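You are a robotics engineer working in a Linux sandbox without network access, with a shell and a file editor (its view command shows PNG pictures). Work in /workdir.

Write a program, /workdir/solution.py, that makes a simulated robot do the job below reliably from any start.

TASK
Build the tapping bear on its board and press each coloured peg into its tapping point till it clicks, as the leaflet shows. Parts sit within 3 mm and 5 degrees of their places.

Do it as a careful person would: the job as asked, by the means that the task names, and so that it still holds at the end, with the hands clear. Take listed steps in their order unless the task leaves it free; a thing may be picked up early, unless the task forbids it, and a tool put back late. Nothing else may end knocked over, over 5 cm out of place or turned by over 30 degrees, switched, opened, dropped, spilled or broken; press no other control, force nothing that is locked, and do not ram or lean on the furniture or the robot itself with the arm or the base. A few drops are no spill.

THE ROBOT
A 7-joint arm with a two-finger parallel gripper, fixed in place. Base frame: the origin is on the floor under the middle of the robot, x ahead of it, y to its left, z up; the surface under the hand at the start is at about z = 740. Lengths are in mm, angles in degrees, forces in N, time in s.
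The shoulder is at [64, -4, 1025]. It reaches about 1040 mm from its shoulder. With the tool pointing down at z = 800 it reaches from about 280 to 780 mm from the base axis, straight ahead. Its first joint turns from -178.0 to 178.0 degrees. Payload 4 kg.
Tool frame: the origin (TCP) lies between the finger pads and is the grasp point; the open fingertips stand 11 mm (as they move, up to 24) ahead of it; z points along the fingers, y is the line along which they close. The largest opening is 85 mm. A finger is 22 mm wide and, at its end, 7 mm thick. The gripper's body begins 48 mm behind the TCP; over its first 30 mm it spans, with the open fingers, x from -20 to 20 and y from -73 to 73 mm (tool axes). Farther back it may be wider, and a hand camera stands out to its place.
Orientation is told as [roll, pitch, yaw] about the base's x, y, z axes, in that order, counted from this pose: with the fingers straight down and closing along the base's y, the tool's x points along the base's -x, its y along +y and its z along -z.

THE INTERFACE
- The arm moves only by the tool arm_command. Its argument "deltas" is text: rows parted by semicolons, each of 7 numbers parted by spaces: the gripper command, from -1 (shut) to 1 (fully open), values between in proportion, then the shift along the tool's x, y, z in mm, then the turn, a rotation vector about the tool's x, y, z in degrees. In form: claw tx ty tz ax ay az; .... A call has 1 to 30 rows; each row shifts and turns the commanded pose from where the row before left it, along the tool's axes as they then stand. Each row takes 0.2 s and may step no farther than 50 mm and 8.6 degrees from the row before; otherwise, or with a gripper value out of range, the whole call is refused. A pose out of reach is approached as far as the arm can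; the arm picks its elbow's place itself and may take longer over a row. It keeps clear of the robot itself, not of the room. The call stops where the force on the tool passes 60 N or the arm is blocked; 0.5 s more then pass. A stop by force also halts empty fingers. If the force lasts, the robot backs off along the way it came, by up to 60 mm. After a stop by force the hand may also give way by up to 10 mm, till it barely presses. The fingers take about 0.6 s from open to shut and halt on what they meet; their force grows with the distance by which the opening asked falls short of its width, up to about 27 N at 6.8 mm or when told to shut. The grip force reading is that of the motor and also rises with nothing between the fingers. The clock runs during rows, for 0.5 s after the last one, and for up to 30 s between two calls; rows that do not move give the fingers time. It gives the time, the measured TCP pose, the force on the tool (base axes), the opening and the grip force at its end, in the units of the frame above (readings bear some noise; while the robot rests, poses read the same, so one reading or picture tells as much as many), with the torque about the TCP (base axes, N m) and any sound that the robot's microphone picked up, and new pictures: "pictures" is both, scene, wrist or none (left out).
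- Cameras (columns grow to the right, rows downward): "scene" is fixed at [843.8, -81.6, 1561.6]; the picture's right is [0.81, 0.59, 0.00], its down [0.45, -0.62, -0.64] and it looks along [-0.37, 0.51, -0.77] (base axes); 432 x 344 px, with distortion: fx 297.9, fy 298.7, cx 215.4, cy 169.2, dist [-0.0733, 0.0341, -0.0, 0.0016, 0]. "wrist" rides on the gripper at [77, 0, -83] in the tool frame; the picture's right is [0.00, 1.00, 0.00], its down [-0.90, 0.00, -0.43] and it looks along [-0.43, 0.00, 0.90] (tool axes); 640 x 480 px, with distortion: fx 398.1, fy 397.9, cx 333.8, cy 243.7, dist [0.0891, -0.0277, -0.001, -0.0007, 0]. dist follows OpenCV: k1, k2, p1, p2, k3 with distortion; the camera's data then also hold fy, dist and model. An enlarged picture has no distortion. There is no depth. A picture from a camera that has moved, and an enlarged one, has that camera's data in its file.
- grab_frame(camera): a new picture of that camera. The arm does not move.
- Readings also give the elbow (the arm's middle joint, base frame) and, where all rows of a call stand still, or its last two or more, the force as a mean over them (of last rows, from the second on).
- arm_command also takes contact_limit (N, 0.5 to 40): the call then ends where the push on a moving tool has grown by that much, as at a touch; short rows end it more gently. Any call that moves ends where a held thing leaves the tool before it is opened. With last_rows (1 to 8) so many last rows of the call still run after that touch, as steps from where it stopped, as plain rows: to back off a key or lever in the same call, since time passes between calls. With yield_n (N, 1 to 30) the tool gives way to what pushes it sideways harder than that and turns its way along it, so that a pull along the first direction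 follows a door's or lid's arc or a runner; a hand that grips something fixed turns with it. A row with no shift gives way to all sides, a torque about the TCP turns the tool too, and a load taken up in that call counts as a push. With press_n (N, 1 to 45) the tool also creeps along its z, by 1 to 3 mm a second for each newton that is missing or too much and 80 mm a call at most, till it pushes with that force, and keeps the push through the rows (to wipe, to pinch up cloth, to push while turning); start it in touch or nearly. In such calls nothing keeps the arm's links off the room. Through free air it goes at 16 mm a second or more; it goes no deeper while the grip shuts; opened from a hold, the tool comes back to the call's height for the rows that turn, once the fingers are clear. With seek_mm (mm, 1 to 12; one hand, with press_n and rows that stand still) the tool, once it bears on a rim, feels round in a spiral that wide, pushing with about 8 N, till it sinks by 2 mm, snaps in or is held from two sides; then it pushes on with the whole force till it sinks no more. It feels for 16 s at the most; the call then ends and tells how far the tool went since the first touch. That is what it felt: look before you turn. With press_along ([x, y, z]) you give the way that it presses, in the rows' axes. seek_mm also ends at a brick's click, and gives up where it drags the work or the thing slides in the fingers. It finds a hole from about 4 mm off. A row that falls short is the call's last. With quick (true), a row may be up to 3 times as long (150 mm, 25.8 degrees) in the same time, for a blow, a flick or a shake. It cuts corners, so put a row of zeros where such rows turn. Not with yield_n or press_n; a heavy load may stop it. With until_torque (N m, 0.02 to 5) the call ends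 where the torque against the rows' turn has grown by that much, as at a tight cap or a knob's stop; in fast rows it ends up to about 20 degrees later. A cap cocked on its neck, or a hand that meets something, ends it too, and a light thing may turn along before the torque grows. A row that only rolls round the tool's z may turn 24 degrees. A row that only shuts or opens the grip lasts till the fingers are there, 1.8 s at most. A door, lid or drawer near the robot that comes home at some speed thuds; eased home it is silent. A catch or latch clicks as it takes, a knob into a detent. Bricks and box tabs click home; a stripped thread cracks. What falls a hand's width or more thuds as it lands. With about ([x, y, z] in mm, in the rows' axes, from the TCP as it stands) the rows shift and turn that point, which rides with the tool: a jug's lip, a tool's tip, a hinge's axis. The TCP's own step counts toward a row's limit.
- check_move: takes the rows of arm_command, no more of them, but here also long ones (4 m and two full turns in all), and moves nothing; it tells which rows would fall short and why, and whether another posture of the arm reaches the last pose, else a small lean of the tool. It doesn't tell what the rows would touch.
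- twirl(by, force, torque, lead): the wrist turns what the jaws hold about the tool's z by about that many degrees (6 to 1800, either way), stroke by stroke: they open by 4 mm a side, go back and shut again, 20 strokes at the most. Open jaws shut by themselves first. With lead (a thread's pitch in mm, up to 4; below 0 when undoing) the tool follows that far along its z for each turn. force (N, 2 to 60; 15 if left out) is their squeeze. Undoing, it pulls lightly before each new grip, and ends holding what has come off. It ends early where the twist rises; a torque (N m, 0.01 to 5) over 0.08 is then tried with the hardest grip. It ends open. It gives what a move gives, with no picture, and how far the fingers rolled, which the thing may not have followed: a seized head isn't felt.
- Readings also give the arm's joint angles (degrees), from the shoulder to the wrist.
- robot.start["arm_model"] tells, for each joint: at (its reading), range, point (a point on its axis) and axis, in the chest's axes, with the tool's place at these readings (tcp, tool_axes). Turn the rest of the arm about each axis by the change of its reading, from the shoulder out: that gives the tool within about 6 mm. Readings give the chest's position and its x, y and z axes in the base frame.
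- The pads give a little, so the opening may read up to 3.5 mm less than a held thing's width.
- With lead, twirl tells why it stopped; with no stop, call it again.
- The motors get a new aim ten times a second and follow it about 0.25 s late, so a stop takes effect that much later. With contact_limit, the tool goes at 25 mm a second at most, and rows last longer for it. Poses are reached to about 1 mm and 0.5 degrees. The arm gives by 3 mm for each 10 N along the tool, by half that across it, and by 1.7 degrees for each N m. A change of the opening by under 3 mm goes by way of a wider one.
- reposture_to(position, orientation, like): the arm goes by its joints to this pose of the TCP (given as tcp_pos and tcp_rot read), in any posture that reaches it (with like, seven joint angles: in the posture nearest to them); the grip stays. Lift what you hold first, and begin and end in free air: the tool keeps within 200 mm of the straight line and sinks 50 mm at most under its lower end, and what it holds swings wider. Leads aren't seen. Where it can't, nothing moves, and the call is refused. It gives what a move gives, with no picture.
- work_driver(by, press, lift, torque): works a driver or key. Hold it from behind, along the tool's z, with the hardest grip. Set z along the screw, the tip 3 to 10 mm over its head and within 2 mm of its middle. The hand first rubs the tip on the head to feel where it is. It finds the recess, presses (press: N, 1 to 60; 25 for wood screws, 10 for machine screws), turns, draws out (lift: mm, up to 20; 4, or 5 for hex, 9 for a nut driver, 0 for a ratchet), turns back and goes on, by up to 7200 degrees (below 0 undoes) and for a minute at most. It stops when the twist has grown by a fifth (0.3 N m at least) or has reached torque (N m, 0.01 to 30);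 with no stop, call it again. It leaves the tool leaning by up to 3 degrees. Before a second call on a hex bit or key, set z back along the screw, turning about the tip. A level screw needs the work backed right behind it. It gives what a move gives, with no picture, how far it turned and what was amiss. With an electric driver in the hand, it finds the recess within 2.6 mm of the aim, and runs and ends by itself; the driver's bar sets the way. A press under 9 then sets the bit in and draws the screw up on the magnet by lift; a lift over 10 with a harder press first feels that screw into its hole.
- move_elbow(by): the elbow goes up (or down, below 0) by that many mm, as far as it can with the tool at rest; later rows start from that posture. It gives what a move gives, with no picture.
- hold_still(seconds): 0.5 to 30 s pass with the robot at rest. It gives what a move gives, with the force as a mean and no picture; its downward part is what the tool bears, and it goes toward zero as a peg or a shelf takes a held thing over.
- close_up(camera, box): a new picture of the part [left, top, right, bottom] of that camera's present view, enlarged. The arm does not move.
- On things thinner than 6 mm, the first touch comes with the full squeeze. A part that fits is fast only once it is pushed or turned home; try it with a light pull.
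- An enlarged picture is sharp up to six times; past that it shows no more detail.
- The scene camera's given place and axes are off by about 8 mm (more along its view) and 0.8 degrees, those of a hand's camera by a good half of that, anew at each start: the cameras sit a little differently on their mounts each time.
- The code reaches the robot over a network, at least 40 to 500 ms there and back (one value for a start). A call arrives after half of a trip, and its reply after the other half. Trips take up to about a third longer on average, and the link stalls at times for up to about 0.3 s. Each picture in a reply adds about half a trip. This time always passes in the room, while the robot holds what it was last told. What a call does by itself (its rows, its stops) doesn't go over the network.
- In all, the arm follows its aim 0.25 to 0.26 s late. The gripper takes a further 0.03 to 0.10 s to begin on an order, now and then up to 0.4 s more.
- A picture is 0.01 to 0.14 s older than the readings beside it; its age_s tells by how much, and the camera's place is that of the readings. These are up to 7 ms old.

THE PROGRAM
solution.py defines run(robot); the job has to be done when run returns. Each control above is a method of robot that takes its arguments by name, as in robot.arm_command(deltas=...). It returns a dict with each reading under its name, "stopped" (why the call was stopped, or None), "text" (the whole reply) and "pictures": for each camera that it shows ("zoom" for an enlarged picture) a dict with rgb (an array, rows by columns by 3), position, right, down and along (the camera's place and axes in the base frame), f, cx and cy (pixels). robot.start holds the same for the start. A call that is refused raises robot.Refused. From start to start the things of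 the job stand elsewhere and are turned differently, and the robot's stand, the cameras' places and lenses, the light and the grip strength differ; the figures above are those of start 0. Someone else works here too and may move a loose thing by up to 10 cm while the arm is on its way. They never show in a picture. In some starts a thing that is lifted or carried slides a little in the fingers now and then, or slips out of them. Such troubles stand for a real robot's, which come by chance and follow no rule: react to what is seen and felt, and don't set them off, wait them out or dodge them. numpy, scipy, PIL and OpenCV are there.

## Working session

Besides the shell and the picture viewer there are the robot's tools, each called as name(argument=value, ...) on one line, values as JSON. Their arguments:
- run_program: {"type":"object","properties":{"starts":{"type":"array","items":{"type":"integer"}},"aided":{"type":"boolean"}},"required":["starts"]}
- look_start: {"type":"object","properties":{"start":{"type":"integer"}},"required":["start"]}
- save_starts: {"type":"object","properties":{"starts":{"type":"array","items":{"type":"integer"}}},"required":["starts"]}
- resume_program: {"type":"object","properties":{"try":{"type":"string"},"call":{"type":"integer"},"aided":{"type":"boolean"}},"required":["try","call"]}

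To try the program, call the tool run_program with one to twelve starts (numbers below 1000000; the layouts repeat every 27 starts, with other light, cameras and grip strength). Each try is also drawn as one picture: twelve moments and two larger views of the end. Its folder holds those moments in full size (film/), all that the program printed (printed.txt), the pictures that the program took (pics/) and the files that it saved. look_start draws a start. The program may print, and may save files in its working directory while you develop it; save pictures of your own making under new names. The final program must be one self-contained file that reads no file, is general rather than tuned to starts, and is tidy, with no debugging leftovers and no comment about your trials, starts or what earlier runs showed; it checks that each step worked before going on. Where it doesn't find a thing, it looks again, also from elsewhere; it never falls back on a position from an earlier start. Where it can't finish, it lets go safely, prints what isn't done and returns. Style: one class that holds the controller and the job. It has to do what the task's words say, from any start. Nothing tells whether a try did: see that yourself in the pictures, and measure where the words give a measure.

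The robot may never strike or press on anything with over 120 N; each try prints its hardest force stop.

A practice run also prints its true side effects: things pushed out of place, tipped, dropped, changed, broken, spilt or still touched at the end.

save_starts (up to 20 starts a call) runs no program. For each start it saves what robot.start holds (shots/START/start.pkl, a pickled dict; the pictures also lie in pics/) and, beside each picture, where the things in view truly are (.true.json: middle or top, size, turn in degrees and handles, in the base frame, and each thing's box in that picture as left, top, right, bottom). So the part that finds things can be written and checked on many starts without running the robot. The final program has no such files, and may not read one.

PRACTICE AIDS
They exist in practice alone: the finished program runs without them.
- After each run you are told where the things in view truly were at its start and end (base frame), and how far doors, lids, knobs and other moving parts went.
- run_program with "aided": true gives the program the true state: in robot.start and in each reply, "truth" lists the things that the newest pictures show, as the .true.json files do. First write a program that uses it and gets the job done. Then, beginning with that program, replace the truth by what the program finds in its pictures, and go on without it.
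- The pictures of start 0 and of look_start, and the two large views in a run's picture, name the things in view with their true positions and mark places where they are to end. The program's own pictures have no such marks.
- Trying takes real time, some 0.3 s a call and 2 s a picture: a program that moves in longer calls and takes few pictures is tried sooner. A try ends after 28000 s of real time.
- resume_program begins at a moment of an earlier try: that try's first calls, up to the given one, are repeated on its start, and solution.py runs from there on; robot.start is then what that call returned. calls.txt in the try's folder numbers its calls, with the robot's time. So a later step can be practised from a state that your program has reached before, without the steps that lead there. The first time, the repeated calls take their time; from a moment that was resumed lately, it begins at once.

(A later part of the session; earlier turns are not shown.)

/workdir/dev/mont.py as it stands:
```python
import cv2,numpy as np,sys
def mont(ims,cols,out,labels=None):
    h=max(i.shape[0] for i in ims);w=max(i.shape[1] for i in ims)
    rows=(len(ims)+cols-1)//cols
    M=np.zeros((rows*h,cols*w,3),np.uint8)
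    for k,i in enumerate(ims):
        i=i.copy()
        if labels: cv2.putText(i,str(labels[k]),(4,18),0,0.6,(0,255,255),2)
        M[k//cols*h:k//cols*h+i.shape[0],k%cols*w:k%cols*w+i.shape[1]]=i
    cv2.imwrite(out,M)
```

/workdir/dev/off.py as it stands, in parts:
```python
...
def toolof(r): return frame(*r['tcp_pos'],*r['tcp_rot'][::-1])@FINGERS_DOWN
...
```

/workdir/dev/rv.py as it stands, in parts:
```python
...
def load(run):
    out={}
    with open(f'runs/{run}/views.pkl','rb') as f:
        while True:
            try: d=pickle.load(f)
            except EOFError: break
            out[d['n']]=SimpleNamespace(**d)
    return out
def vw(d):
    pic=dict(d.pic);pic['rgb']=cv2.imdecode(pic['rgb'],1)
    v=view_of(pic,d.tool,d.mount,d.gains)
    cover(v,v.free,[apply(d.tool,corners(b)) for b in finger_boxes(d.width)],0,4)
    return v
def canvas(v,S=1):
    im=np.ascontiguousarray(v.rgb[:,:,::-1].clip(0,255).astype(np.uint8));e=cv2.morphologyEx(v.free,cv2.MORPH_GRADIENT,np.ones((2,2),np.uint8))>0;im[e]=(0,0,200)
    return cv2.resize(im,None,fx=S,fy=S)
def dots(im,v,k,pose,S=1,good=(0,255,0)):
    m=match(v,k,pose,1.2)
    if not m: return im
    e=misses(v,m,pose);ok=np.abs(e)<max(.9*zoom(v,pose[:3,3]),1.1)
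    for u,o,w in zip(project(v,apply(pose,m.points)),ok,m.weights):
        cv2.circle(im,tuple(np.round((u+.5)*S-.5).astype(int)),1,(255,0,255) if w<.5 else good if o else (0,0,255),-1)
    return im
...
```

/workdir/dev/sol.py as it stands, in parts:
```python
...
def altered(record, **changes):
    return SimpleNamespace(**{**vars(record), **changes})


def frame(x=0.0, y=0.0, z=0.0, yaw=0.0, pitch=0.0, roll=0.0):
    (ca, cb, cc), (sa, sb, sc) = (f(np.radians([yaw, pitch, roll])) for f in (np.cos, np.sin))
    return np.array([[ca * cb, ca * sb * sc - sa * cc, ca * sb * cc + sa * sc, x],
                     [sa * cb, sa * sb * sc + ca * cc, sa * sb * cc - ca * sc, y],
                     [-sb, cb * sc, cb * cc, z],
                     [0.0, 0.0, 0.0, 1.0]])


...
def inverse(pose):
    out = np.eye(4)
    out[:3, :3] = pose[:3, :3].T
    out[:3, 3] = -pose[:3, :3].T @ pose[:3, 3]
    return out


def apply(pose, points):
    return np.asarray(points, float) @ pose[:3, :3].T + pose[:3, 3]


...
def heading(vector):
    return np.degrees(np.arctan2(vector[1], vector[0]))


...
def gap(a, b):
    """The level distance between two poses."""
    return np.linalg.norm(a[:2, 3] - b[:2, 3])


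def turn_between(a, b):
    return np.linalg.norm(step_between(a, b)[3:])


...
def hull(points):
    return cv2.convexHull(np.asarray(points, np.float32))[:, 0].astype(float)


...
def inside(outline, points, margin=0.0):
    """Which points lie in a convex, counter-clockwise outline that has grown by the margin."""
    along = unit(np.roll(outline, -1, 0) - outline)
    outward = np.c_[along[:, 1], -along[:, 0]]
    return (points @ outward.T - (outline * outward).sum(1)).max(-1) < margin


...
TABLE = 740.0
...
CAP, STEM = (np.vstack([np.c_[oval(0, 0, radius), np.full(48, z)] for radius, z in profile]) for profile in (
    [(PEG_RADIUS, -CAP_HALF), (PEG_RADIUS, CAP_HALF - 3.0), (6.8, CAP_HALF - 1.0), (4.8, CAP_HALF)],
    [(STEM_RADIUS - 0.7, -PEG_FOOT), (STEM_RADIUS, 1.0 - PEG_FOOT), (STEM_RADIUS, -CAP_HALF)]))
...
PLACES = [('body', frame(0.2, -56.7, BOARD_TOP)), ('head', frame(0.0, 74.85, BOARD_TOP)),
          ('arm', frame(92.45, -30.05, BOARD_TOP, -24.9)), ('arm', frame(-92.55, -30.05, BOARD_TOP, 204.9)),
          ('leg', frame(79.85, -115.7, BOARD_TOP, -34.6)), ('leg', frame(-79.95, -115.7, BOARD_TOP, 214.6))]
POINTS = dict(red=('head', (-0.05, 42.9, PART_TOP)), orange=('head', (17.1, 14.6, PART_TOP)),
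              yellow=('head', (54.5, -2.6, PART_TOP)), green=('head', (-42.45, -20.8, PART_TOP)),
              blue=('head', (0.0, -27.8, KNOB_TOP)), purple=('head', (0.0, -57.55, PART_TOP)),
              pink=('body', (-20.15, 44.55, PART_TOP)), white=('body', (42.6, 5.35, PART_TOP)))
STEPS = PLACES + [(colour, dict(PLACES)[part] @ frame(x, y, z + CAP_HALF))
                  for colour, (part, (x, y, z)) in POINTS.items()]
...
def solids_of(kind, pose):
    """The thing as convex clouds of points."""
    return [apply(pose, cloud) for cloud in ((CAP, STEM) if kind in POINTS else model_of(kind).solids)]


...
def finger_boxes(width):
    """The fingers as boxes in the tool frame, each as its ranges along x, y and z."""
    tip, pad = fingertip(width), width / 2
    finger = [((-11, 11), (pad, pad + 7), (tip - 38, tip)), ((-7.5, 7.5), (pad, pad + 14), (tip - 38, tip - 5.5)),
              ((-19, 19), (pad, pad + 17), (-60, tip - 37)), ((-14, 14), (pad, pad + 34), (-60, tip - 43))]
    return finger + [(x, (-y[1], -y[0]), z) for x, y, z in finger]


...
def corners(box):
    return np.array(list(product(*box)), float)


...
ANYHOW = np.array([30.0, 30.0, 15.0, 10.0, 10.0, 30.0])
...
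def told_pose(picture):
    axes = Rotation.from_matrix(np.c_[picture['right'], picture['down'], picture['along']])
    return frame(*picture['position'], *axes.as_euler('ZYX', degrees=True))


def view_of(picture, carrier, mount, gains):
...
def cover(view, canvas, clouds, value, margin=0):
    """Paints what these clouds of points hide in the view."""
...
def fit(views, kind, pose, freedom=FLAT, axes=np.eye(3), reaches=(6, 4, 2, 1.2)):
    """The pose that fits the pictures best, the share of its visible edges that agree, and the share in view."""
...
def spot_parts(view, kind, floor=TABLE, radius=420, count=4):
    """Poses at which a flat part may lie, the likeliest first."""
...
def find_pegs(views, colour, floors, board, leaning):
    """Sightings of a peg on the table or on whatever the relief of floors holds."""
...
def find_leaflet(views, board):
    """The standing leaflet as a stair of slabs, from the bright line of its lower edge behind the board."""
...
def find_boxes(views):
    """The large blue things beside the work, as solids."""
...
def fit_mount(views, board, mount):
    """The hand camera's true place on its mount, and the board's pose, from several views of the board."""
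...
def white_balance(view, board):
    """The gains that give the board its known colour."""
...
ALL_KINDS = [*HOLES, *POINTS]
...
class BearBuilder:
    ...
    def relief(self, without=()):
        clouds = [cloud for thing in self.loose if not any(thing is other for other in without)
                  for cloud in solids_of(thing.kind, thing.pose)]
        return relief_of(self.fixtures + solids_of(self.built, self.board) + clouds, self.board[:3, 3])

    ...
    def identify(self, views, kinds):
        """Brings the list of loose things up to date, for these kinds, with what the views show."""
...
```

View /workdir/runs/033_start262/film.png

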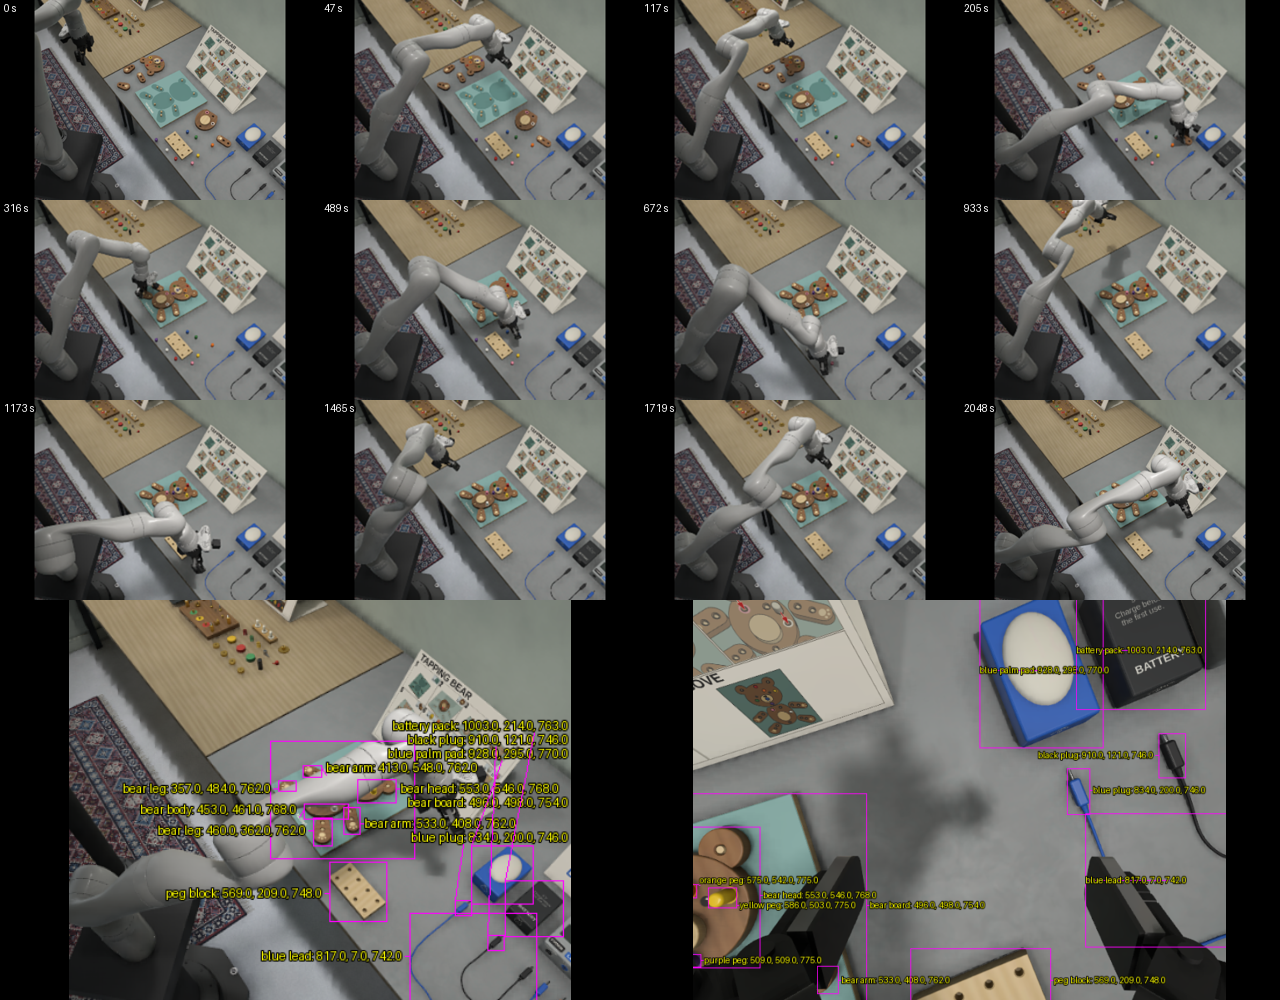

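```bash
cd /workdir && ls runs/033_start262/pics | sort -n | grep png | awk -F_ '$1>=355 && $1<=440' | tr '\n' ' '; echo; cat runs/033_start262/pics/377_wrist.json 2>/dev/null | head -c 600; echo; cat dev/rv.py | head -60; cat dev/hook.py | head -80
```

```text
356_wrist.png 357_wrist.png 368_wrist.png 370_wrist.png 371_wrist.png 372_wrist.png 373_wrist.png 374_wrist.png 375_wrist.png 376_wrist.png 377_wrist.png 378_wrist.png 379_wrist.png 380_wrist.png 382_wrist.png 383_wrist.png 384_wrist.png 385_wrist.png 387_wrist.png 391_wrist.png 392_wrist.png 403_wrist.png 404_wrist.png 405_wrist.png 406_wrist.png 408_wrist.png 409_wrist.png 410_wrist.png 411_wrist.png 412_wrist.png 413_wrist.png 414_wrist.png 415_wrist.png 416_wrist.png 417_wrist.png 418_wrist.png 419_wrist.png 420_wrist.png 421_wrist.png 422_wrist.png 423_wrist.png 424_wrist.png 426_wrist.png 427_wrist.png 428_wrist.png 429_wrist.png 430_wrist.png 431_wrist.png 432_wrist.png 433_wrist.png 434_wrist.png 436_wrist.png 437_wrist.png 438_wrist.png 439_wrist.png 440_wrist.png 
{"position": [130.7, 711.6, 1120.3], "right": [0.9952, -0.0977, 0.0012], "down": [-0.0977, -0.9952, 0.0119], "along": [0.0, -0.0119, -0.9999], "f": 398.1, "cx": 333.8, "cy": 243.7, "fy": 397.9, "dist": [0.0891, -0.0277, -0.001, -0.0007, 0], "model": "radial", "age_s": 0.027}
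from off import *
def load(run):
    out={}
    with open(f'runs/{run}/views.pkl','rb') as f:
        while True:
            try: d=pickle.load(f)
            except EOFError: break
            out[d['n']]=SimpleNamespace(**d)
    return out
def vw(d):
    pic=dict(d.pic);pic['rgb']=cv2.imdecode(pic['rgb'],1)
    v=view_of(pic,d.tool,d.mount,d.gains)
    cover(v,v.free,[apply(d.tool,corners(b)) for b in finger_boxes(d.width)],0,4)
    return v
def canvas(v,S=1):
    im=np.ascontiguousarray(v.rgb[:,:,::-1].clip(0,255).astype(np.uint8));e=cv2.morphologyEx(v.free,cv2.MORPH_GRADIENT,np.ones((2,2),np.uint8))>0;im[e]=(0,0,200)
    return cv2.resize(im,None,fx=S,fy=S)
def dots(im,v,k,pose,S=1,good=(0,255,0)):
    m=match(v,k,pose,1.2)
    if not m: return im
    e=misses(v,m,pose);ok=np.abs(e)<max(.9*zoom(v,pose[:3,3]),1.1)
    for u,o,w in zip(project(v,apply(pose,m.points)),ok,m.weights):
        cv2.circle(im,tuple(np.round((u+.5)*S-.5).astype(int)),1,(255,0,255) if w<.5 else good if o else (0,0,255),-1)
    return im
if __name__=='__main__':
    V=load(sys.argv[1]);ims=[];ns=[int(a) for a in sys.argv[2:]]
    for n in ns:
        d=V[n];v=vw(d);im=canvas(v)
        if d.held:
            dots(im,v,d.held.kind,d.tool@d.held.pose,good=(255,255,0))
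            cover(v,v.free,solids_of(d.held.kind,d.tool@d.held.pose),0,5)
        if d.board is not None: dots(im,v,d.built,d.board)
        for t in d.loose: dots(im,v,t.kind,t.pose)
        ims.append(im)
    mont(ims,min(len(ims),3 if len(ims)!=4 else 2),'dev/m1.png',ns)


# ======================= development hook (not part of the final program) =======================
import time as _time, traceback as _tb, pickle as _pickle
np.set_printoptions(precision=2, suppress=True, linewidth=200)
_LOG = open('log.txt', 'w', buffering=1)
_S = SimpleNamespace(calls=0, depth=0, views=[], pics=0)
def _log(*a): print('  ' * _S.depth + ' '.join(str(x) for x in a), file=_LOG)
def _p(pose): return f'[{pose[0,3]:.1f} {pose[1,3]:.1f} {pose[2,3]:.1f} yaw {heading(pose[:,0]):.1f} lean {lean(pose):.1f}]'
def _fmt(x):
    if isinstance(x, np.ndarray) and x.shape == (4, 4): return _p(x)
    if isinstance(x, np.ndarray): return str(x) if x.size < 8 else f'array{x.shape}'
    if isinstance(x, SimpleNamespace):
        if hasattr(x, 'tones'): return f'view{getattr(x, "n", "")}'
        return '{' + ' '.join(f'{k}={_fmt(v)}' for k, v in vars(x).items() if k not in ('heights',)) + '}'
    if isinstance(x, (list, tuple)): return '(' + ', '.join(_fmt(v) for v in x) + ')'
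    if isinstance(x, (float, np.floating)): return f'{x:.2f}'
    return 'fn' if callable(x) else str(x)
class _Robot:
    def __init__(s, r): s.r = r; s.start = r.start; s.Refused = r.Refused
    def __getattr__(s, name):
        def call(**k):
            _S.calls += 1
            try: r = getattr(s.r, name)(**k)
            except Exception as e:
                _log('#', _S.calls, name, 'REFUSED', e); raise
            o = {a: (round(b, 1) if isinstance(b, float) else b) for a, b in k.items() if a not in ('deltas', 'pictures')}
            known = ('time', 'tcp_', 'force', 'torque', 'grip_', 'joint', 'elbow', 'chest', 'mean force', 'picture', 'wrist', 'scene', 'truth')
            extra = [l[:300] for l in r['text'].split('\n') if l.strip() and not l.startswith(known) and 'changed by as much' not in l]
            if 'tcp_pos' in r:
                _log('#', _S.calls, name[:3], k.get('deltas', '').count(';') + 1, o or '', f"t={r['time']}", r['tcp_pos'], r['tcp_rot'], 'F', r.get('mean force', r['force']), 'w', r['grip_width'], 'q', np.round(r['joint angles']).astype(int).tolist(), extra or '', r.get('heard') or '', r['stopped'] or '')
            return r
        return call
def _wrap(name):
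    f = getattr(BearBuilder, name)
    def g(self, *a, **k):
        _log('>', name, *[_fmt(x) for x in a]); _S.depth += 1; t = _time.process_time()
        try: r = f(self, *a, **k)
        except BaseException as e:
            _S.depth -= 1; _log('!', name, repr(e)); raise
        _S.depth -= 1
        if r is not None and name != 'check_hold': _log('<', name, _fmt(r), f'cpu {_time.process_time() - t:.1f}')
        if name in ('survey',):
            for th in self.loose: _log('   ', _fmt(th))
        if name == 'calibrate': _log('mount', self.mount[:3, 3], _p(self.board), self.gains)
        if name == 'check_hold': _log('held', self.held and self.held.pose[:3, 3], self.held and Rotation.from_matrix(self.held.pose[:3, :3] @ FINGERS_DOWN[:3, :3]).as_euler('zyx', degrees=True))
        return r
    setattr(BearBuilder, name, g)
for _n in [n for n, f in vars(BearBuilder).items() if callable(f) and n not in ('__init__', 'note', 'send', 'move', 'travel', 'spread', 'relief', 'view', 'mark_known', 'look_from', 'look_round', 'free_spots', 'identify', 'build', 'open_steps', 'place_of', 'past_load', 'attempt', 'due', 'ease', 'lower', 'forget_hold', 'spot_board', 'rise', 'fit_board', 'nearest')]: _wrap(_n)
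def _wrapf(name):
    f = globals()[name]
    def g(*a, **k):
        r = f(*a, **k); _log('=', name, _fmt(r)); return r
    globals()[name] = g
for _n in ('refind', 'stands_at'): _wrapf(_n)
_view = BearBuilder.view
def _v(self):
    v = _view(self); v.n = _S.calls
    pic = dict(self.reply['pictures']['wrist']); pic['rgb'] = cv2.imencode('.jpg', pic['rgb'], [1, 97, cv2.IMWRITE_JPEG_SAMPLING_FACTOR, cv2.IMWRITE_JPEG_SAMPLING_FACTOR_444])[1]
    with open('views.pkl', 'ab') as f:
        _pickle.dump(dict(n=v.n, pic=pic, tool=self.tool, width=self.width, mount=self.mount, gains=self.gains, board=self.board, built=self.built, loose=self.loose, held=self.held, fixtures=self.fixtures, truth=self.reply.get('truth')), f)
    return v
BearBuilder.view = _v
def run(robot):
    b = BearBuilder(_Robot(robot))
    try: b.build()
    except BaseException:
        _log(_tb.format_exc()); print(_tb.format_exc()[-600:])
    b.leave()
    _log('END', b.built, 'cpu', _time.process_time())
```

```bash
cd /workdir && python - <<'P'
import cv2,numpy as np
ns=[368,370,371,372,373,374]
ims=[cv2.imread(f'runs/033_start262/pics/{n}_wrist.png') for n in ns]
for im,n in zip(ims,ns): cv2.putText(im,str(n),(5,20),0,0.7,(0,0,255),2)
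cv2.imwrite('dev/m1.png',np.vstack([np.hstack(ims[:3]),np.hstack(ims[3:])]))
P
cat dev/resume.py; cat dev/off.py | head -40
```

```text
def run(robot):
    name, n, over = _P
    V = {}
    with open(f'/workdir/runs/{name}/views.pkl', 'rb') as f:
        while True:
            try: d = _pickle.load(f)
            except EOFError: break
            V[d['n']] = SimpleNamespace(**d)
    d = V[n]
    b = BearBuilder(_Robot(robot)); _S.calls = n
    b.board, b.built, b.loose, b.fixtures, b.held, b.mount, b.gains = d.board, d.built, list(d.loose), d.fixtures, d.held, d.mount, d.gains
    def vw(d):
        pic = dict(d.pic); pic['rgb'] = cv2.imdecode(pic['rgb'], 1)
        v = view_of(pic, d.tool, d.mount, d.gains)
        cover(v, v.free, [apply(d.tool, corners(x)) for x in finger_boxes(d.width)], 0, 4)
        return v
    b.overview = [vw(V[k]) for k in sorted(V)[7:17]]
    step = b.open_steps()[0]
    try:
        for step in range(step, step + over):
            b.persist(STEPS[step][0], lambda: b.advance(step), lambda: b.open_steps()[:1] != [step])
    except BaseException:
        _log(_tb.format_exc()); print(_tb.format_exc()[-600:])
    b.leave()
    _log('END', b.built, 'cpu', _time.process_time())
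import pickle,sys,time,glob
sys.path.insert(0,'/workdir/dev')
from sol import *
from mont import mont
np.set_printoptions(precision=2,suppress=True,linewidth=170)
def toolof(r): return frame(*r['tcp_pos'],*r['tcp_rot'][::-1])@FINGERS_DOWN
def mk(r,mount=np.eye(4),gains=1.0,cam='wrist'):
    v=view_of(r['pictures'][cam],mount,gains)
    cover(v,v.free,[apply(toolof(r),corners(b)) for b in finger_boxes(r['grip_width'])],0,4)
    return v
def draw(v,items,im=None,S=1):
    if im is None:
        im=np.ascontiguousarray(v.rgb[:,:,::-1].astype(np.uint8)); im[v.free==0]//=2; im[v.free==0,2]+=40
        im=cv2.resize(im,None,fx=S,fy=S)
    for k,p in items:
        pts,_,_=edges_of(v,k,p)
        for u in project(v,apply(p,pts)):
            u=(u+.5)*S-.5
            if 0<=u[0]<im.shape[1]-1 and 0<=u[1]<im.shape[0]-1: im[int(round(u[1])),int(round(u[0]))]=(0,255,255)
    return im
def truths(log):
    T={}
    for n,r in log:
        for t in (r['truth']['things'] if isinstance(r['truth'],dict) else r['truth']):
            T[(t['name'],tuple(t['centre']))]=t
    return list(T.values())
def setup(log):
    vs=[mk(r) for n,r in log if n=='board']
    b=[t for t in truths(log) if t['name']=='bear board'][0]
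    f=max([fit(vs[:1],(),p,ANYHOW,reaches=(14,10,6,3,2)) for p in spot_parts(vs[0],())],key=lambda f:f.support*f.share)
    board=frame(*f.pose[:2,3],TABLE,heading(f.pose[:,0]))
    gains=white_balance(vs[0],f.pose)
    vs=[mk(r,gains=gains) for n,r in log if n=='board']
    mount,board,n,res=calibrate(vs,board,np.eye(4))
    return mount,board,gains,n,res,b,vs
def mark(v,T):
    for t in T:
        k=t['name'].split()[-1]
        if k in MODELS:
            P=frame(*t['centre'][:2],740,t['yaw'])
```

View /workdir/dev/m1.png

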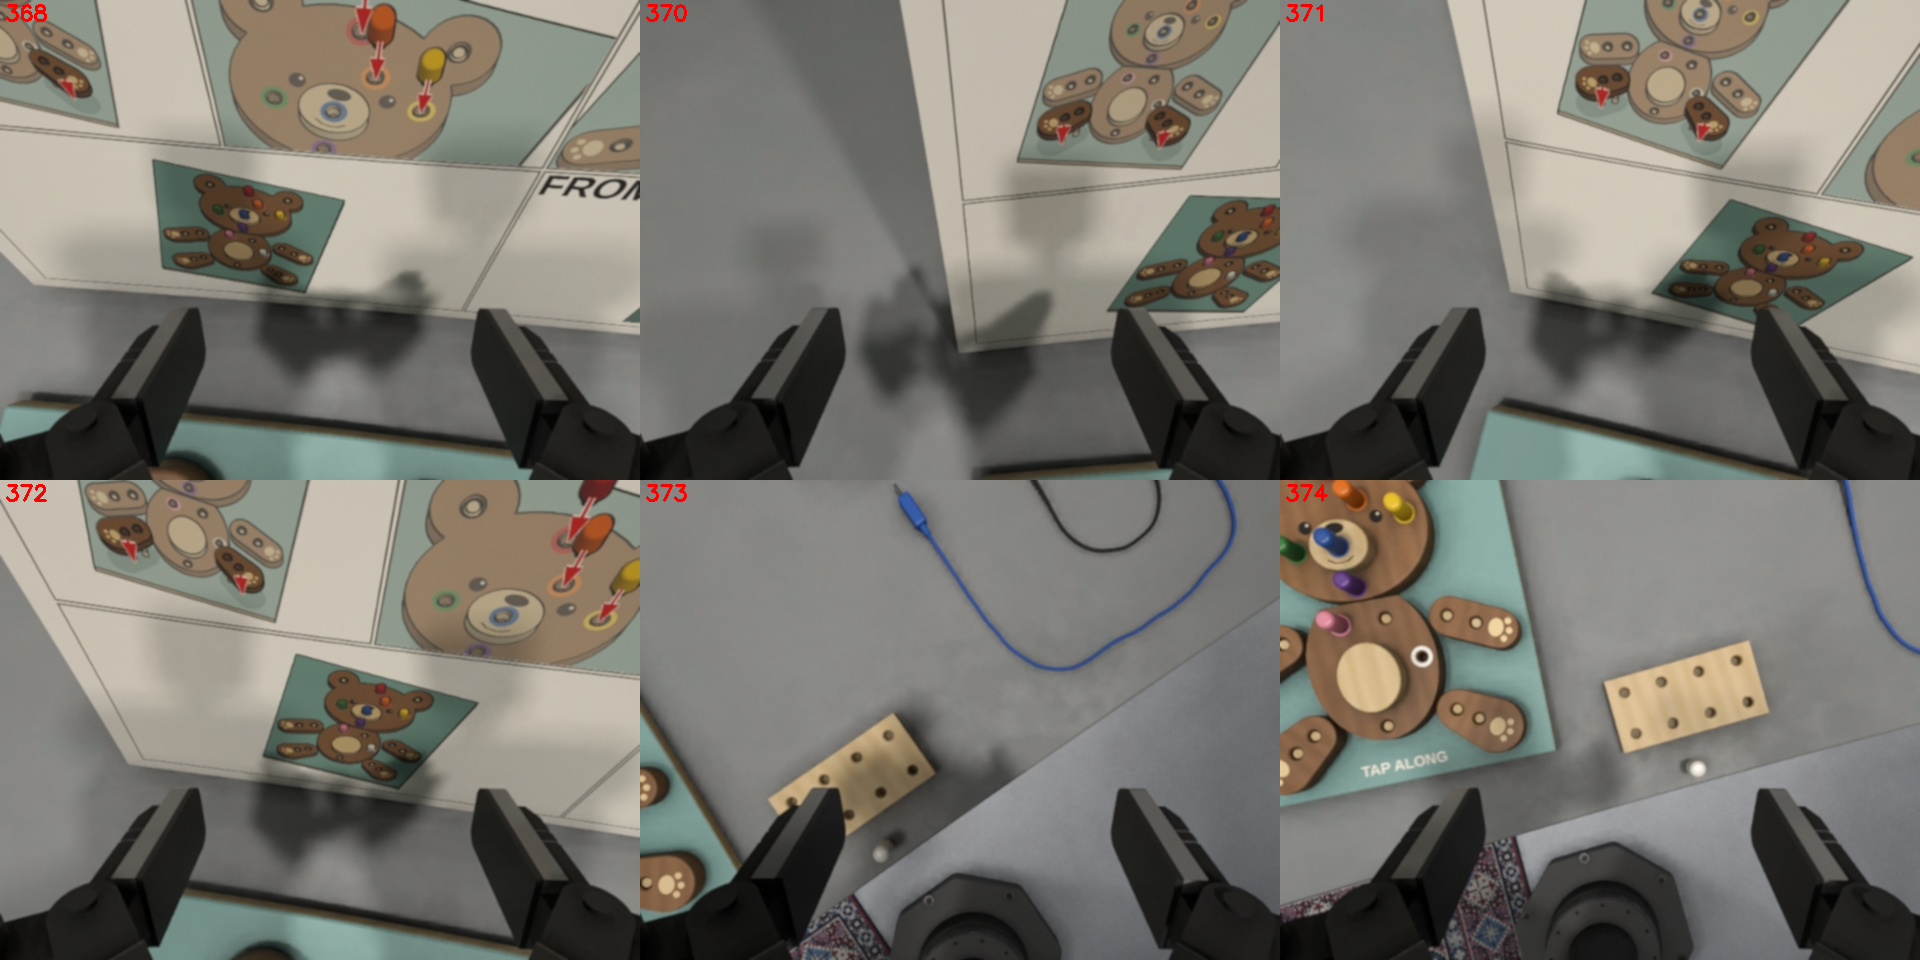

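```bash
cd /workdir && python - <<'P'
import cv2,numpy as np
ns=[403,404,405,406,408,409]
ims=[cv2.imread(f'runs/033_start262/pics/{n}_wrist.png') for n in ns]
for im,n in zip(ims,ns): cv2.putText(im,str(n),(5,20),0,0.7,(0,0,255),2)
cv2.imwrite('dev/m2.png',np.vstack([np.hstack(ims[:3]),np.hstack(ims[3:])]))
P
```

```text
(no output)
```

View /workdir/dev/m2.png

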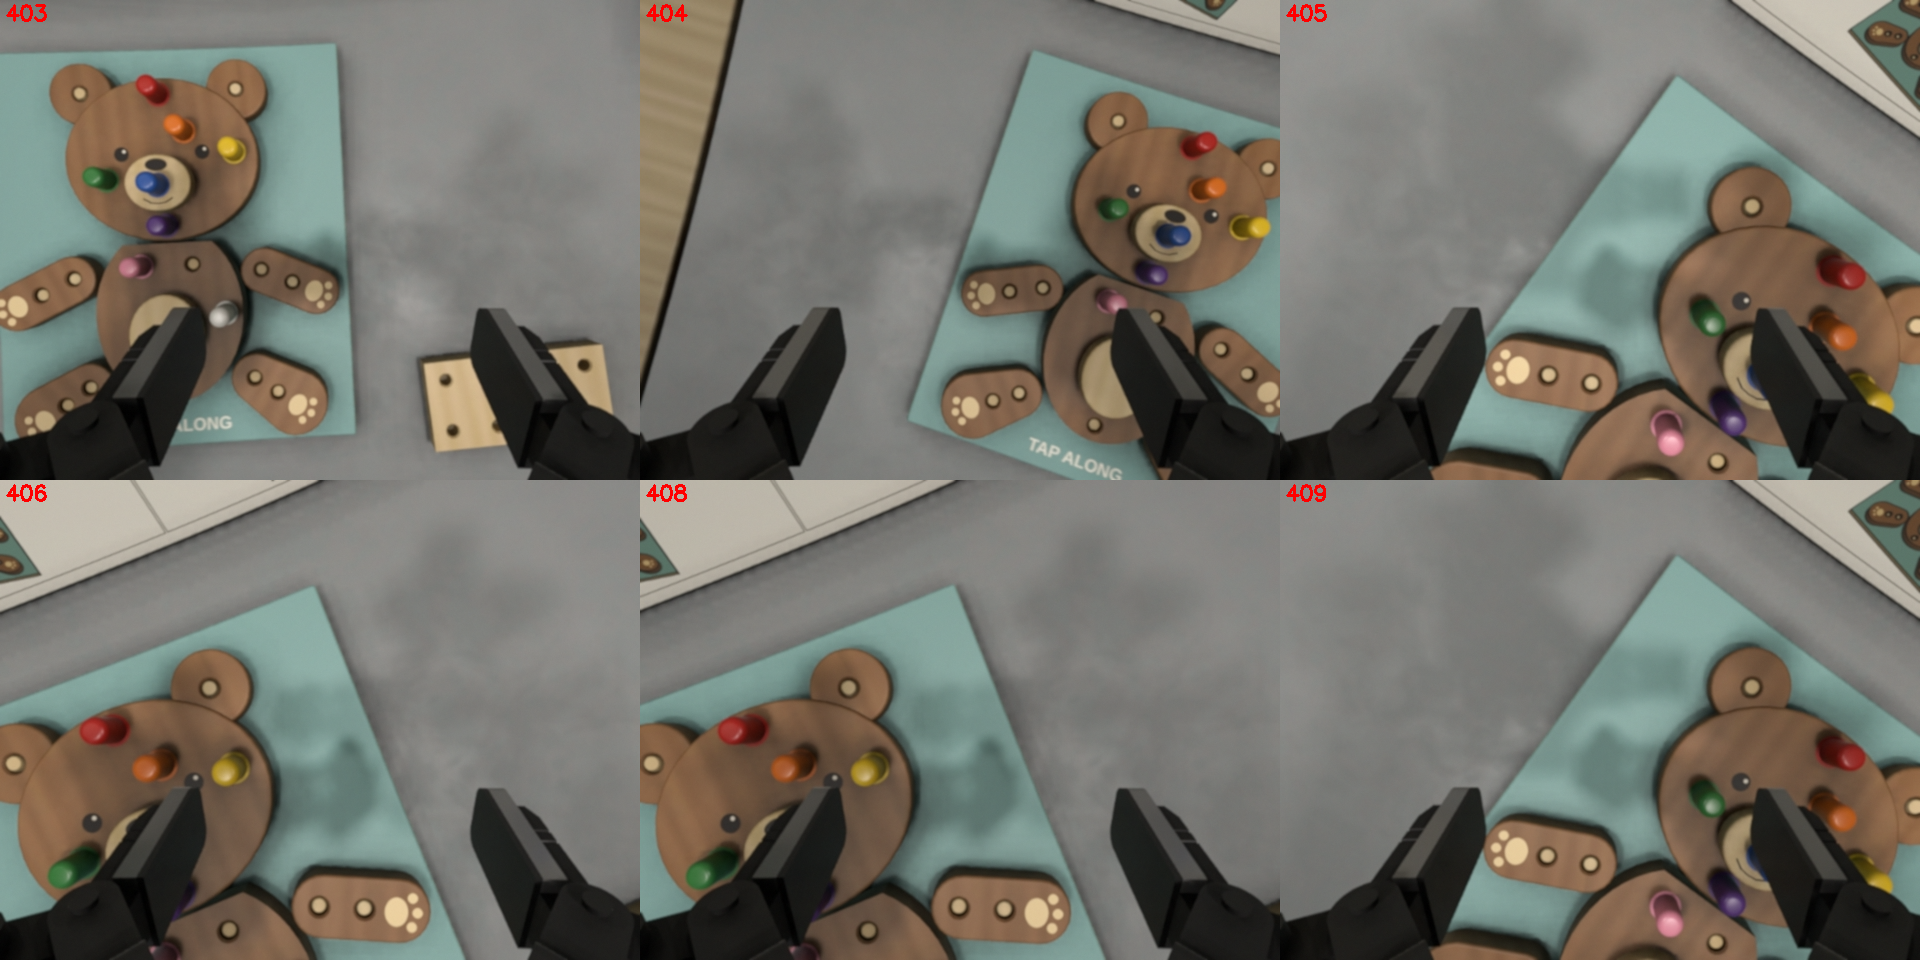

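save_starts(starts=[262])

```text
shots/262: start.pkl, pics/000_scene.true.json, pics/000_wrist.true.json
```

```bash
cd /workdir && ls runs | grep -E '^0(27|29|30)' | tr '\n' ' '; ls runs/030_start241; tail -25 runs/030_start241/log.txt | cut -c1-160
```

```text
027_start216 027_start217 027_start218 027_start219 027_start220 027_start221 027_start222 027_start223 027_start224 029_start225 029_start226 029_start227 029_start228 029_start229 029_start230 029_start231 029_start232 029_start233 030_start234 030_start235 030_start236 030_start237 030_start238 030_start239 030_start240 030_start241 030_start242 calls.txt
film
film.png
log.txt
pics
printed.txt
solution.py
views.pkl
  < in_place True cpu 0.1
  > in_place 7 (view288, view289)
    = stands_at True
  < in_place True cpu 0.1
  > in_place 8 (view288, view289)
    = stands_at True
  < in_place True cpu 0.0
  > in_place 9 (view288, view289)
    = stands_at True
  < in_place True cpu 0.0
  > in_place 10 (view288, view289)
    = stands_at True
  < in_place True cpu 0.0
  > in_place 11 (view288, view289)
    = stands_at True
  < in_place True cpu 0.0
  > in_place 12 (view288, view289)
    = stands_at True
  < in_place True cpu 0.0
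  > in_place 13 (view288, view289)
    = stands_at True
  < in_place True cpu 0.0
> leave
  # 292 arm 6  t=631.2 [558.4, 92.9, 989.0] [0.0, 20.0, 147.4] F [0.2, 0.3, 0.6] w 85.0 q [37, 22, 24, 95, 8, 51, -53]   
END (0, 1, 2, 3, 4, 5, 6, 7, 8, 9, 10, 11, 12, 13) cpu 176.629431826
```

```bash
cd /workdir && cat > dev/t21.py <<'P'
from rv import *
import json
def recon(run='033_start262',start=262):
    s=pickle.load(open(f'shots/{start}/start.pkl','rb'))
    told=inverse(toolof(s))@told_pose(s['pictures']['wrist'])
    def pic(n):
        p=json.load(open(f'runs/{run}/pics/{n:03d}_wrist.json'));p['rgb']=cv2.imread(f'runs/{run}/pics/{n:03d}_wrist.png')[:,:,::-1];return p
    def view(n,mount,gains,width=85):
        p=pic(n);tool=told_pose(p)@inverse(told);v=view_of(p,tool,mount,gains)
        cover(v,v.free,[apply(tool,corners(b)) for b in finger_boxes(width)],0,4);return v
    v=view(5,told,np.ones(3))
    f=max([fit([v],(),p,ANYHOW,reaches=(14,9,6,4,2)) for p in spot_parts(v,(),radius=450)],key=lambda f:f.support*min(f.share,.6))
    gains=white_balance(v,f.pose)
    mount,board=fit_mount([view(n,told,gains) for n in (6,8,9,11,12,13)],frame(*f.pose[:2,3],TABLE,heading(f.pose[:,0])),told)
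    return (lambda n:view(n,mount,gains)),board
def rep(views,board,step):
    kind,place=STEPS[step][0],board@STEPS[step][1]
    f=fit(views,kind,place,ANYHOW);off=inverse(place)@f.pose
    return f'{f.support:.2f}/{np.linalg.norm(off[:2,3]):.1f}/{off[2,3]:+.1f}/{turn_between(place,f.pose):.1f}'
if __name__=='__main__':
    V,board=recon();print(board[:3,3],heading(board[:,0]))
    for ns in ((403,404),(405,406),(408,409)): print(ns,[rep([V(n) for n in ns],board,s) for s in range(6)])
    ims=[dots(canvas(V(n)),V(n),'head',fit([V(n)],'head',board@STEPS[1][1],ANYHOW).pose) for n in (403,406)]
    cv2.imwrite('dev/m3.png',np.hstack([cv2.resize(im[0:400,0:400],None,fx=2,fy=2) for im in ims]))
    for run in sorted(glob.glob('runs/029*')+glob.glob('runs/030*')):
        D=load(run[5:]);ns=[n for n in sorted(D) if len(D[n].built)==14][:2];d=D[ns[0]]
        print(run[-3:],len([n for n in D if len(D[n].built)==14]),*[rep([vw(D[n]) for n in ns],d.board,s) for s in range(6)])
P
python dev/t21.py
```

```text
[497.44 498.41 740.  ] -49.332850377286235
(403, 404) ['0.49/0.2/+1.4/1.3', '0.38/1.0/+1.5/1.2', '0.79/0.7/+2.3/2.4', '0.73/1.4/+2.0/3.6', '0.84/1.9/-2.7/1.3', '0.83/1.6/-2.7/1.6']
(405, 406) ['0.54/1.1/+2.1/1.6', '0.50/1.3/+0.9/0.9', '0.84/2.2/-2.5/0.8', '0.83/1.8/-2.5/2.1', '0.00/0.0/+0.0/0.0', '1.00/6.1/-7.2/4.6']
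(408, 409) ['0.52/1.1/+2.1/1.7', '0.49/1.2/+0.8/0.5', '0.82/2.4/-2.6/0.8', '0.83/1.3/-1.8/1.3', '0.00/0.0/+0.0/0.0', '1.00/6.3/-7.6/4.9']
225 4 0.52/0.2/+2.1/1.5 0.48/0.1/+1.2/0.8 0.70/1.4/+1.4/1.1 0.77/1.4/+2.2/2.6 0.84/1.8/-0.5/0.9 0.82/1.0/-0.1/1.0
226 4 0.49/0.2/+1.7/1.1 0.46/0.9/+1.1/1.3 0.76/1.8/+2.0/3.0 0.76/1.3/+2.0/1.4 0.81/2.1/-3.7/0.8 0.79/1.5/-2.8/1.4
227 4 0.54/0.3/+1.3/0.9 0.49/0.6/+0.6/0.9 0.69/0.2/+1.9/2.4 0.78/1.1/+0.9/0.9 0.85/1.2/-1.5/1.0 0.86/1.1/-1.7/0.5
228 4 0.51/0.4/+1.7/1.8 0.48/0.8/+1.0/0.7 0.76/1.5/+1.1/0.8 0.82/1.0/+1.5/1.3 0.84/1.9/-1.1/1.1 0.84/1.5/-1.2/1.0
229 2 0.56/0.6/+1.5/0.8 0.52/0.4/+1.2/0.9 0.75/1.2/+1.5/1.9 0.83/1.1/+1.2/0.9 0.84/1.4/-0.2/0.7 0.85/1.2/+0.3/1.3
230 6 0.49/0.6/+1.9/1.1 0.44/0.9/+1.5/0.6 0.74/0.6/+2.3/1.4 0.79/0.9/+2.0/0.9 0.83/1.4/-0.7/0.4 0.84/1.8/-0.9/1.0
231 4 0.56/0.1/+1.0/0.7 0.46/0.9/+1.5/1.1 0.83/1.0/+3.8/2.0 0.75/0.9/+1.6/1.5 0.81/1.0/+0.6/1.1 0.74/0.9/+1.5/1.3
232 4 0.57/0.3/+1.9/0.9 0.50/0.6/+1.8/0.7 0.78/1.5/+1.4/0.8 0.80/0.4/+1.9/0.4 0.88/1.7/+0.5/1.5 0.87/1.6/-0.8/0.9
233 4 0.50/0.4/+1.8/1.0 0.50/0.7/+0.9/0.6 0.79/1.3/+1.6/1.6 0.73/0.9/+1.2/1.0 0.86/1.2/+0.7/0.4 0.83/0.8/+0.2/0.7
234 4 0.56/0.3/+2.1/1.2 0.47/0.9/+1.2/1.1 0.73/1.5/+1.8/1.4 0.78/0.4/+1.9/2.3 0.85/1.5/-0.3/0.7 0.83/1.1/-0.2/0.8
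235 2 0.54/0.6/+1.5/0.8 0.53/0.5/+0.7/0.6 0.83/0.9/+1.0/1.6 0.74/0.5/+1.5/1.2 0.85/0.9/-1.0/0.9 0.84/1.1/-0.4/1.2
236 4 0.54/0.7/+1.9/1.0 0.48/0.9/+1.1/0.8 0.75/1.0/+1.6/2.3 0.82/0.7/+1.9/2.0 0.85/1.1/+0.4/0.2 0.85/1.4/+0.4/0.8
237 2 0.55/0.2/+1.1/1.2 0.53/0.4/+0.8/0.6 0.77/1.1/+0.7/0.8 0.85/0.8/+1.0/0.8 0.87/1.1/+0.5/0.2 0.84/1.0/-0.4/0.8
238 4 0.53/0.3/+1.2/0.8 0.43/0.7/+0.6/1.2 0.74/1.3/+1.6/2.6 0.77/0.9/+1.5/1.3 0.83/1.3/-2.4/1.0 0.82/1.4/-2.2/1.4
239 4 0.55/0.8/+1.1/1.8 0.50/1.4/+0.9/0.9 0.74/0.3/+2.5/1.3 0.81/1.3/+1.6/0.9 0.83/1.5/-1.6/0.5 0.77/1.6/-0.3/0.8
240 4 0.52/0.1/+1.8/1.0 0.38/0.8/+1.3/1.2 0.75/1.1/+3.6/1.9 0.75/0.9/+2.1/3.8 0.80/2.2/-2.9/1.6 0.81/2.0/-2.7/1.3
241 4 0.54/0.8/+0.8/0.7 0.48/0.8/+1.3/1.5 0.81/1.3/+3.2/0.6 0.73/1.4/+1.1/1.8 0.73/1.0/+0.7/4.1 0.78/1.5/+1.3/2.3
242 4 0.53/0.3/+2.4/0.5 0.46/0.7/+2.0/0.6 0.75/0.8/+1.9/1.8 0.76/1.2/+2.1/1.0 0.87/1.4/-0.0/0.4 0.86/1.1/+0.0/1.0
```

View /workdir/dev/m3.png

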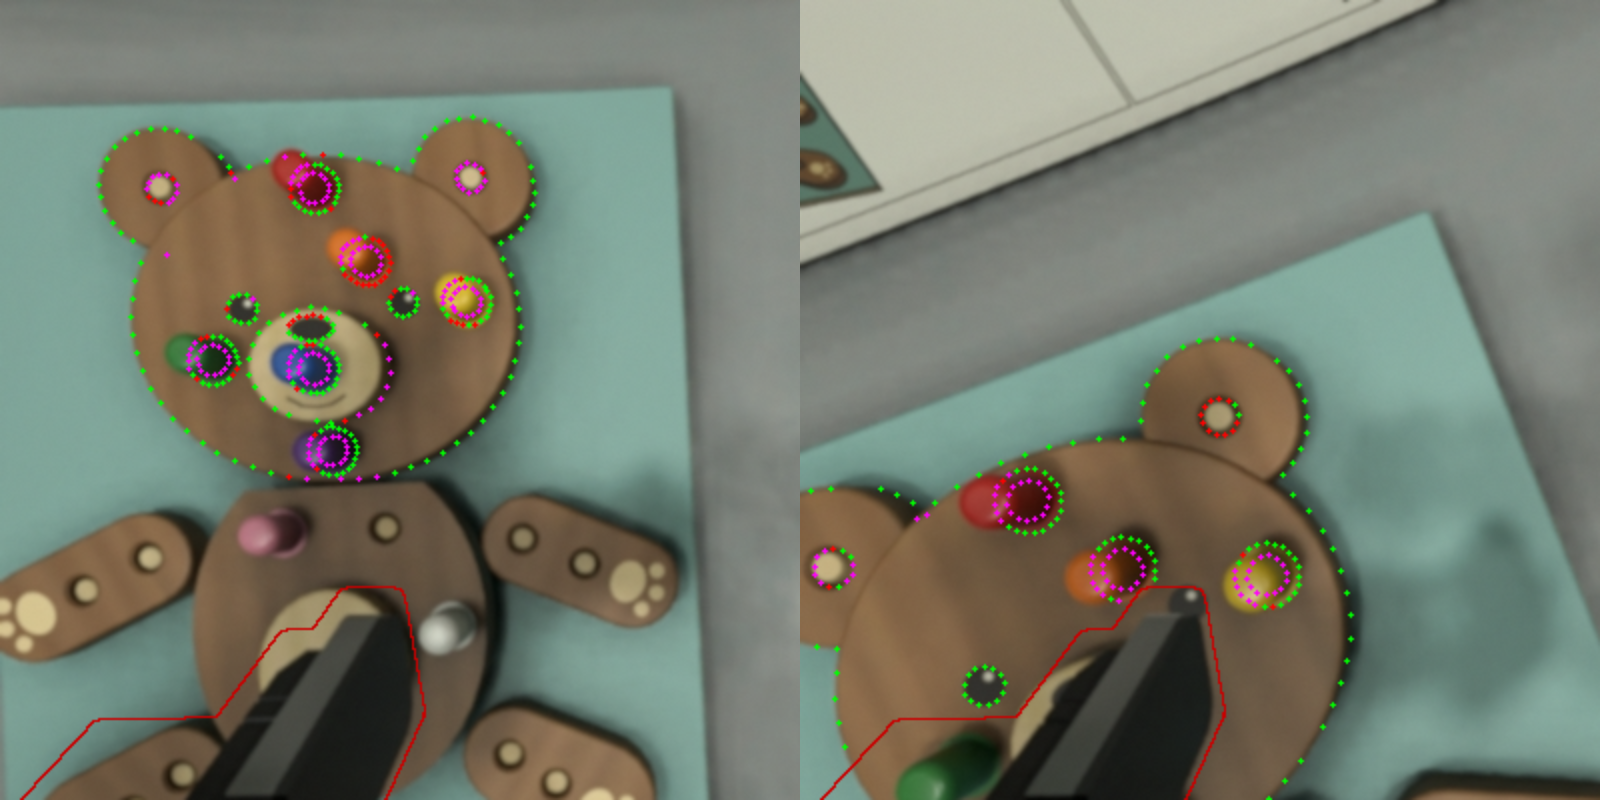

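```bash
cd /workdir && cat > dev/t22.py <<'P'
from t21 import *
def masked(v,board,built,m=2):
    caps=[apply(board@STEPS[s][1],CAP) for s in built if s>=6]
    return altered(v,free=cover(v,v.free.copy(),caps,0,m))
def sup(views,board,step):
    kind,place=STEPS[step][0],board@STEPS[step][1]
    f=fit(views,kind,place,ANYHOW);off=inverse(place)@f.pose
    return f.support,np.linalg.norm(off[:2,3]),abs(off[2,3]),turn_between(place,f.pose)
V,board=recon()
for ns in ((403,404),(405,406),(408,409)): print(ns,[rep([masked(V(n),board,range(14)) for n in ns],board,s) for s in range(2)])
pos,neg,aims=[],[],[]
for run in sorted(glob.glob('runs/029*')+glob.glob('runs/030*')):
    D=load(run[5:]);ns=[n for n in sorted(D) if len(D[n].built)==14][:2];d=D[ns[0]]
    pos.append([sup([masked(vw(D[n]),d.board,d.built) for n in ns],d.board,s) for s in range(6)])
    cal=sorted(D)[1:7]
    for pair in (cal[2:5:2],cal[0:1],cal[3:4]):
        vs=[vw(altered(D[n],mount=d.mount,gains=d.gains)) for n in pair]
        neg.append([sup(vs,d.board,s) for s in range(6)])
    for n in sorted(D):
        e=D[n]
        if e.held and e.held.kind in POINTS:
            step=[k for k,_ in STEPS].index(e.held.kind);P=e.tool@e.held.pose
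            if gap(P,e.board@STEPS[step][1])<5:
                v=vw(e);v=altered(v,free=cover(v,v.free.copy(),solids_of(e.held.kind,P),0,5))
                kind=POINTS[e.held.kind][0];place=e.board@dict(PLACES)[kind];pt=np.array(POINTS[e.held.kind][1])
                a,b=[fit([x],kind,place,np.array([1.0,1.0,0.3,0,0,0.3]),reaches=(4,2,1.5,1.2)) for x in (v,masked(v,e.board,e.built))]
                aims.append((step,a.support,b.support,a.share,b.share,np.linalg.norm(apply(a.pose,pt)[:2]-apply(b.pose,pt)[:2])))
pos,neg,aims=map(np.array,(pos,neg,aims))
print('pos min support',pos[...,0].min(0),'mean',pos[...,0].mean(0));print('pos max off',pos[...,1:].max(0).T)
print('neg max support',neg[...,0].max(0))
ok=(neg[...,1]<4)&(neg[...,2]<5)&(neg[...,3]<5);print('neg max support within pose limits',(neg[...,0]*ok).max(0))
for s in range(6,14):
    a=aims[aims[:,0]==s];print(STEPS[s][0],len(a),'min',a[:,1:5].min(0),'mean',a[:,1:5].mean(0),'shift mean/max',a[:,5].mean().round(2),a[:,5].max().round(2))
P
python dev/t22.py
```

```text
(403, 404) ['0.61/0.3/+1.3/1.6', '0.53/0.9/+0.3/0.6']
(405, 406) ['0.58/0.9/+3.2/3.3', '0.64/1.5/+0.7/0.8']
(408, 409) ['0.59/0.9/+2.8/3.2', '0.64/1.3/+0.1/0.4']
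pos min support [0.6  0.56 0.69 0.73 0.73 0.74] mean [0.64 0.69 0.76 0.78 0.83 0.82]
pos max off [[0.77 1.36 1.83 1.37 2.16 2.03]
 [2.41 1.4  3.75 2.2  3.7  2.79]
 [1.34 1.14 3.05 3.81 4.12 2.26]]
neg max support [0.05 0.01 0.16 0.14 0.14 0.15]
neg max support within pose limits [0.05 0.01 0.07 0.11 0.02 0.  ]
red 18 min [0.82 0.82 0.28 0.28] mean [0.88 0.88 0.44 0.44] shift mean/max 0.0 0.0
orange 18 min [0.77 0.82 0.44 0.35] mean [0.83 0.9  0.58 0.49] shift mean/max 0.03 0.05
yellow 18 min [0.76 0.85 0.37 0.34] mean [0.79 0.89 0.84 0.67] shift mean/max 0.03 0.08
green 18 min [0.71 0.86 0.28 0.18] mean [0.77 0.91 0.58 0.42] shift mean/max 0.03 0.1
blue 18 min [0.69 0.86 0.79 0.42] mean [0.72 0.92 0.81 0.44] shift mean/max 0.02 0.05
purple 18 min [0.57 0.85 0.65 0.28] mean [0.64 0.92 0.71 0.34] shift mean/max 0.05 0.1
pink 18 min [0.75 0.77 0.48 0.47] mean [0.79 0.81 0.62 0.6 ] shift mean/max 0.0 0.02
white 18 min [0.58 0.67 0.44 0.32] mean [0.66 0.79 0.62 0.44] shift mean/max 0.09 0.2
```

```bash
cd /workdir && cat > dev/t23.py <<'P'
from t21 import *
V,board=recon()
b=BearBuilder.__new__(BearBuilder)
b.board,b.built,b.held,b.loose,b.decoys,b.wary=board,(),None,[],[],False
vs=[V(n) for n in (15,16,18,19,20,22,23,24,26,27)]
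b.fixtures=find_leaflet(vs,board)+find_boxes(vs)
b.identify(vs,ALL_KINDS)
for t in b.loose: print(t.kind,t.pose[:3,3],round(t.merit,2))
floors=b.relief(without=[t for t in b.loose if t.kind in POINTS])
for f in find_pegs(vs,'white',floors,board,False): print('white?',f.pose[:3,3],round(f.merit,2),round(f.support,2),any(inside(hull(c[:,:2]),f.pose[:2,3],-6) for c in b.fixtures))
P
python dev/t23.py
```

```text
leg [216.88 678.62 740.  ] 0.98
arm [797.12 261.91 740.  ] 0.92
arm [303.51 618.59 740.  ] 0.92
block [570.63 209.17 740.  ] 0.9
leg [210.78 540.82 740.  ] 0.86
head [360.33 739.14 740.  ] 0.68
body [699.85 370.99 740.  ] 0.68
pink [645.49 119.78 760.  ] 0.9
yellow [670.14 161.77 760.  ] 0.85
orange [738.51 227.17 760.  ] 0.79
blue [608.96 284.42 760.  ] 0.75
green [654.74 260.08 760.  ] 0.73
red [564.98 131.58 760.  ] 0.73
white [517.18 169.52 760.  ] 0.55
purple [457.25 217.77 760.  ] 0.53
white? [517.18 169.52 760.  ] 0.55 0.59 False
white? [517.62 169.34 760.  ] 0.51 0.66 False
white? [258.6  762.65 747.4 ] 0.41 0.21 False
white? [209.6  713.57 747.4 ] 0.44 0.24 False
white? [307.62 808.05 747.4 ] 0.44 0.31 False
white? [648.57 645.26 774.  ] 0.48 0.3 False
white? [638.14 648.83 790.  ] 0.48 0.3 False
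white? [619.65 687.96 761.4 ] 0.55 0.48 True
white? [613.01 678.25 790.  ] 0.5 0.28 False
white? [790.1  491.22 761.4 ] 0.44 0.4 True
white? [782.62 493.96 777.4 ] 0.41 0.29 False
white? [751.23 534.06 761.4 ] 0.43 0.32 True
white? [754.35 523.76 777.4 ] 0.42 0.27 False
```

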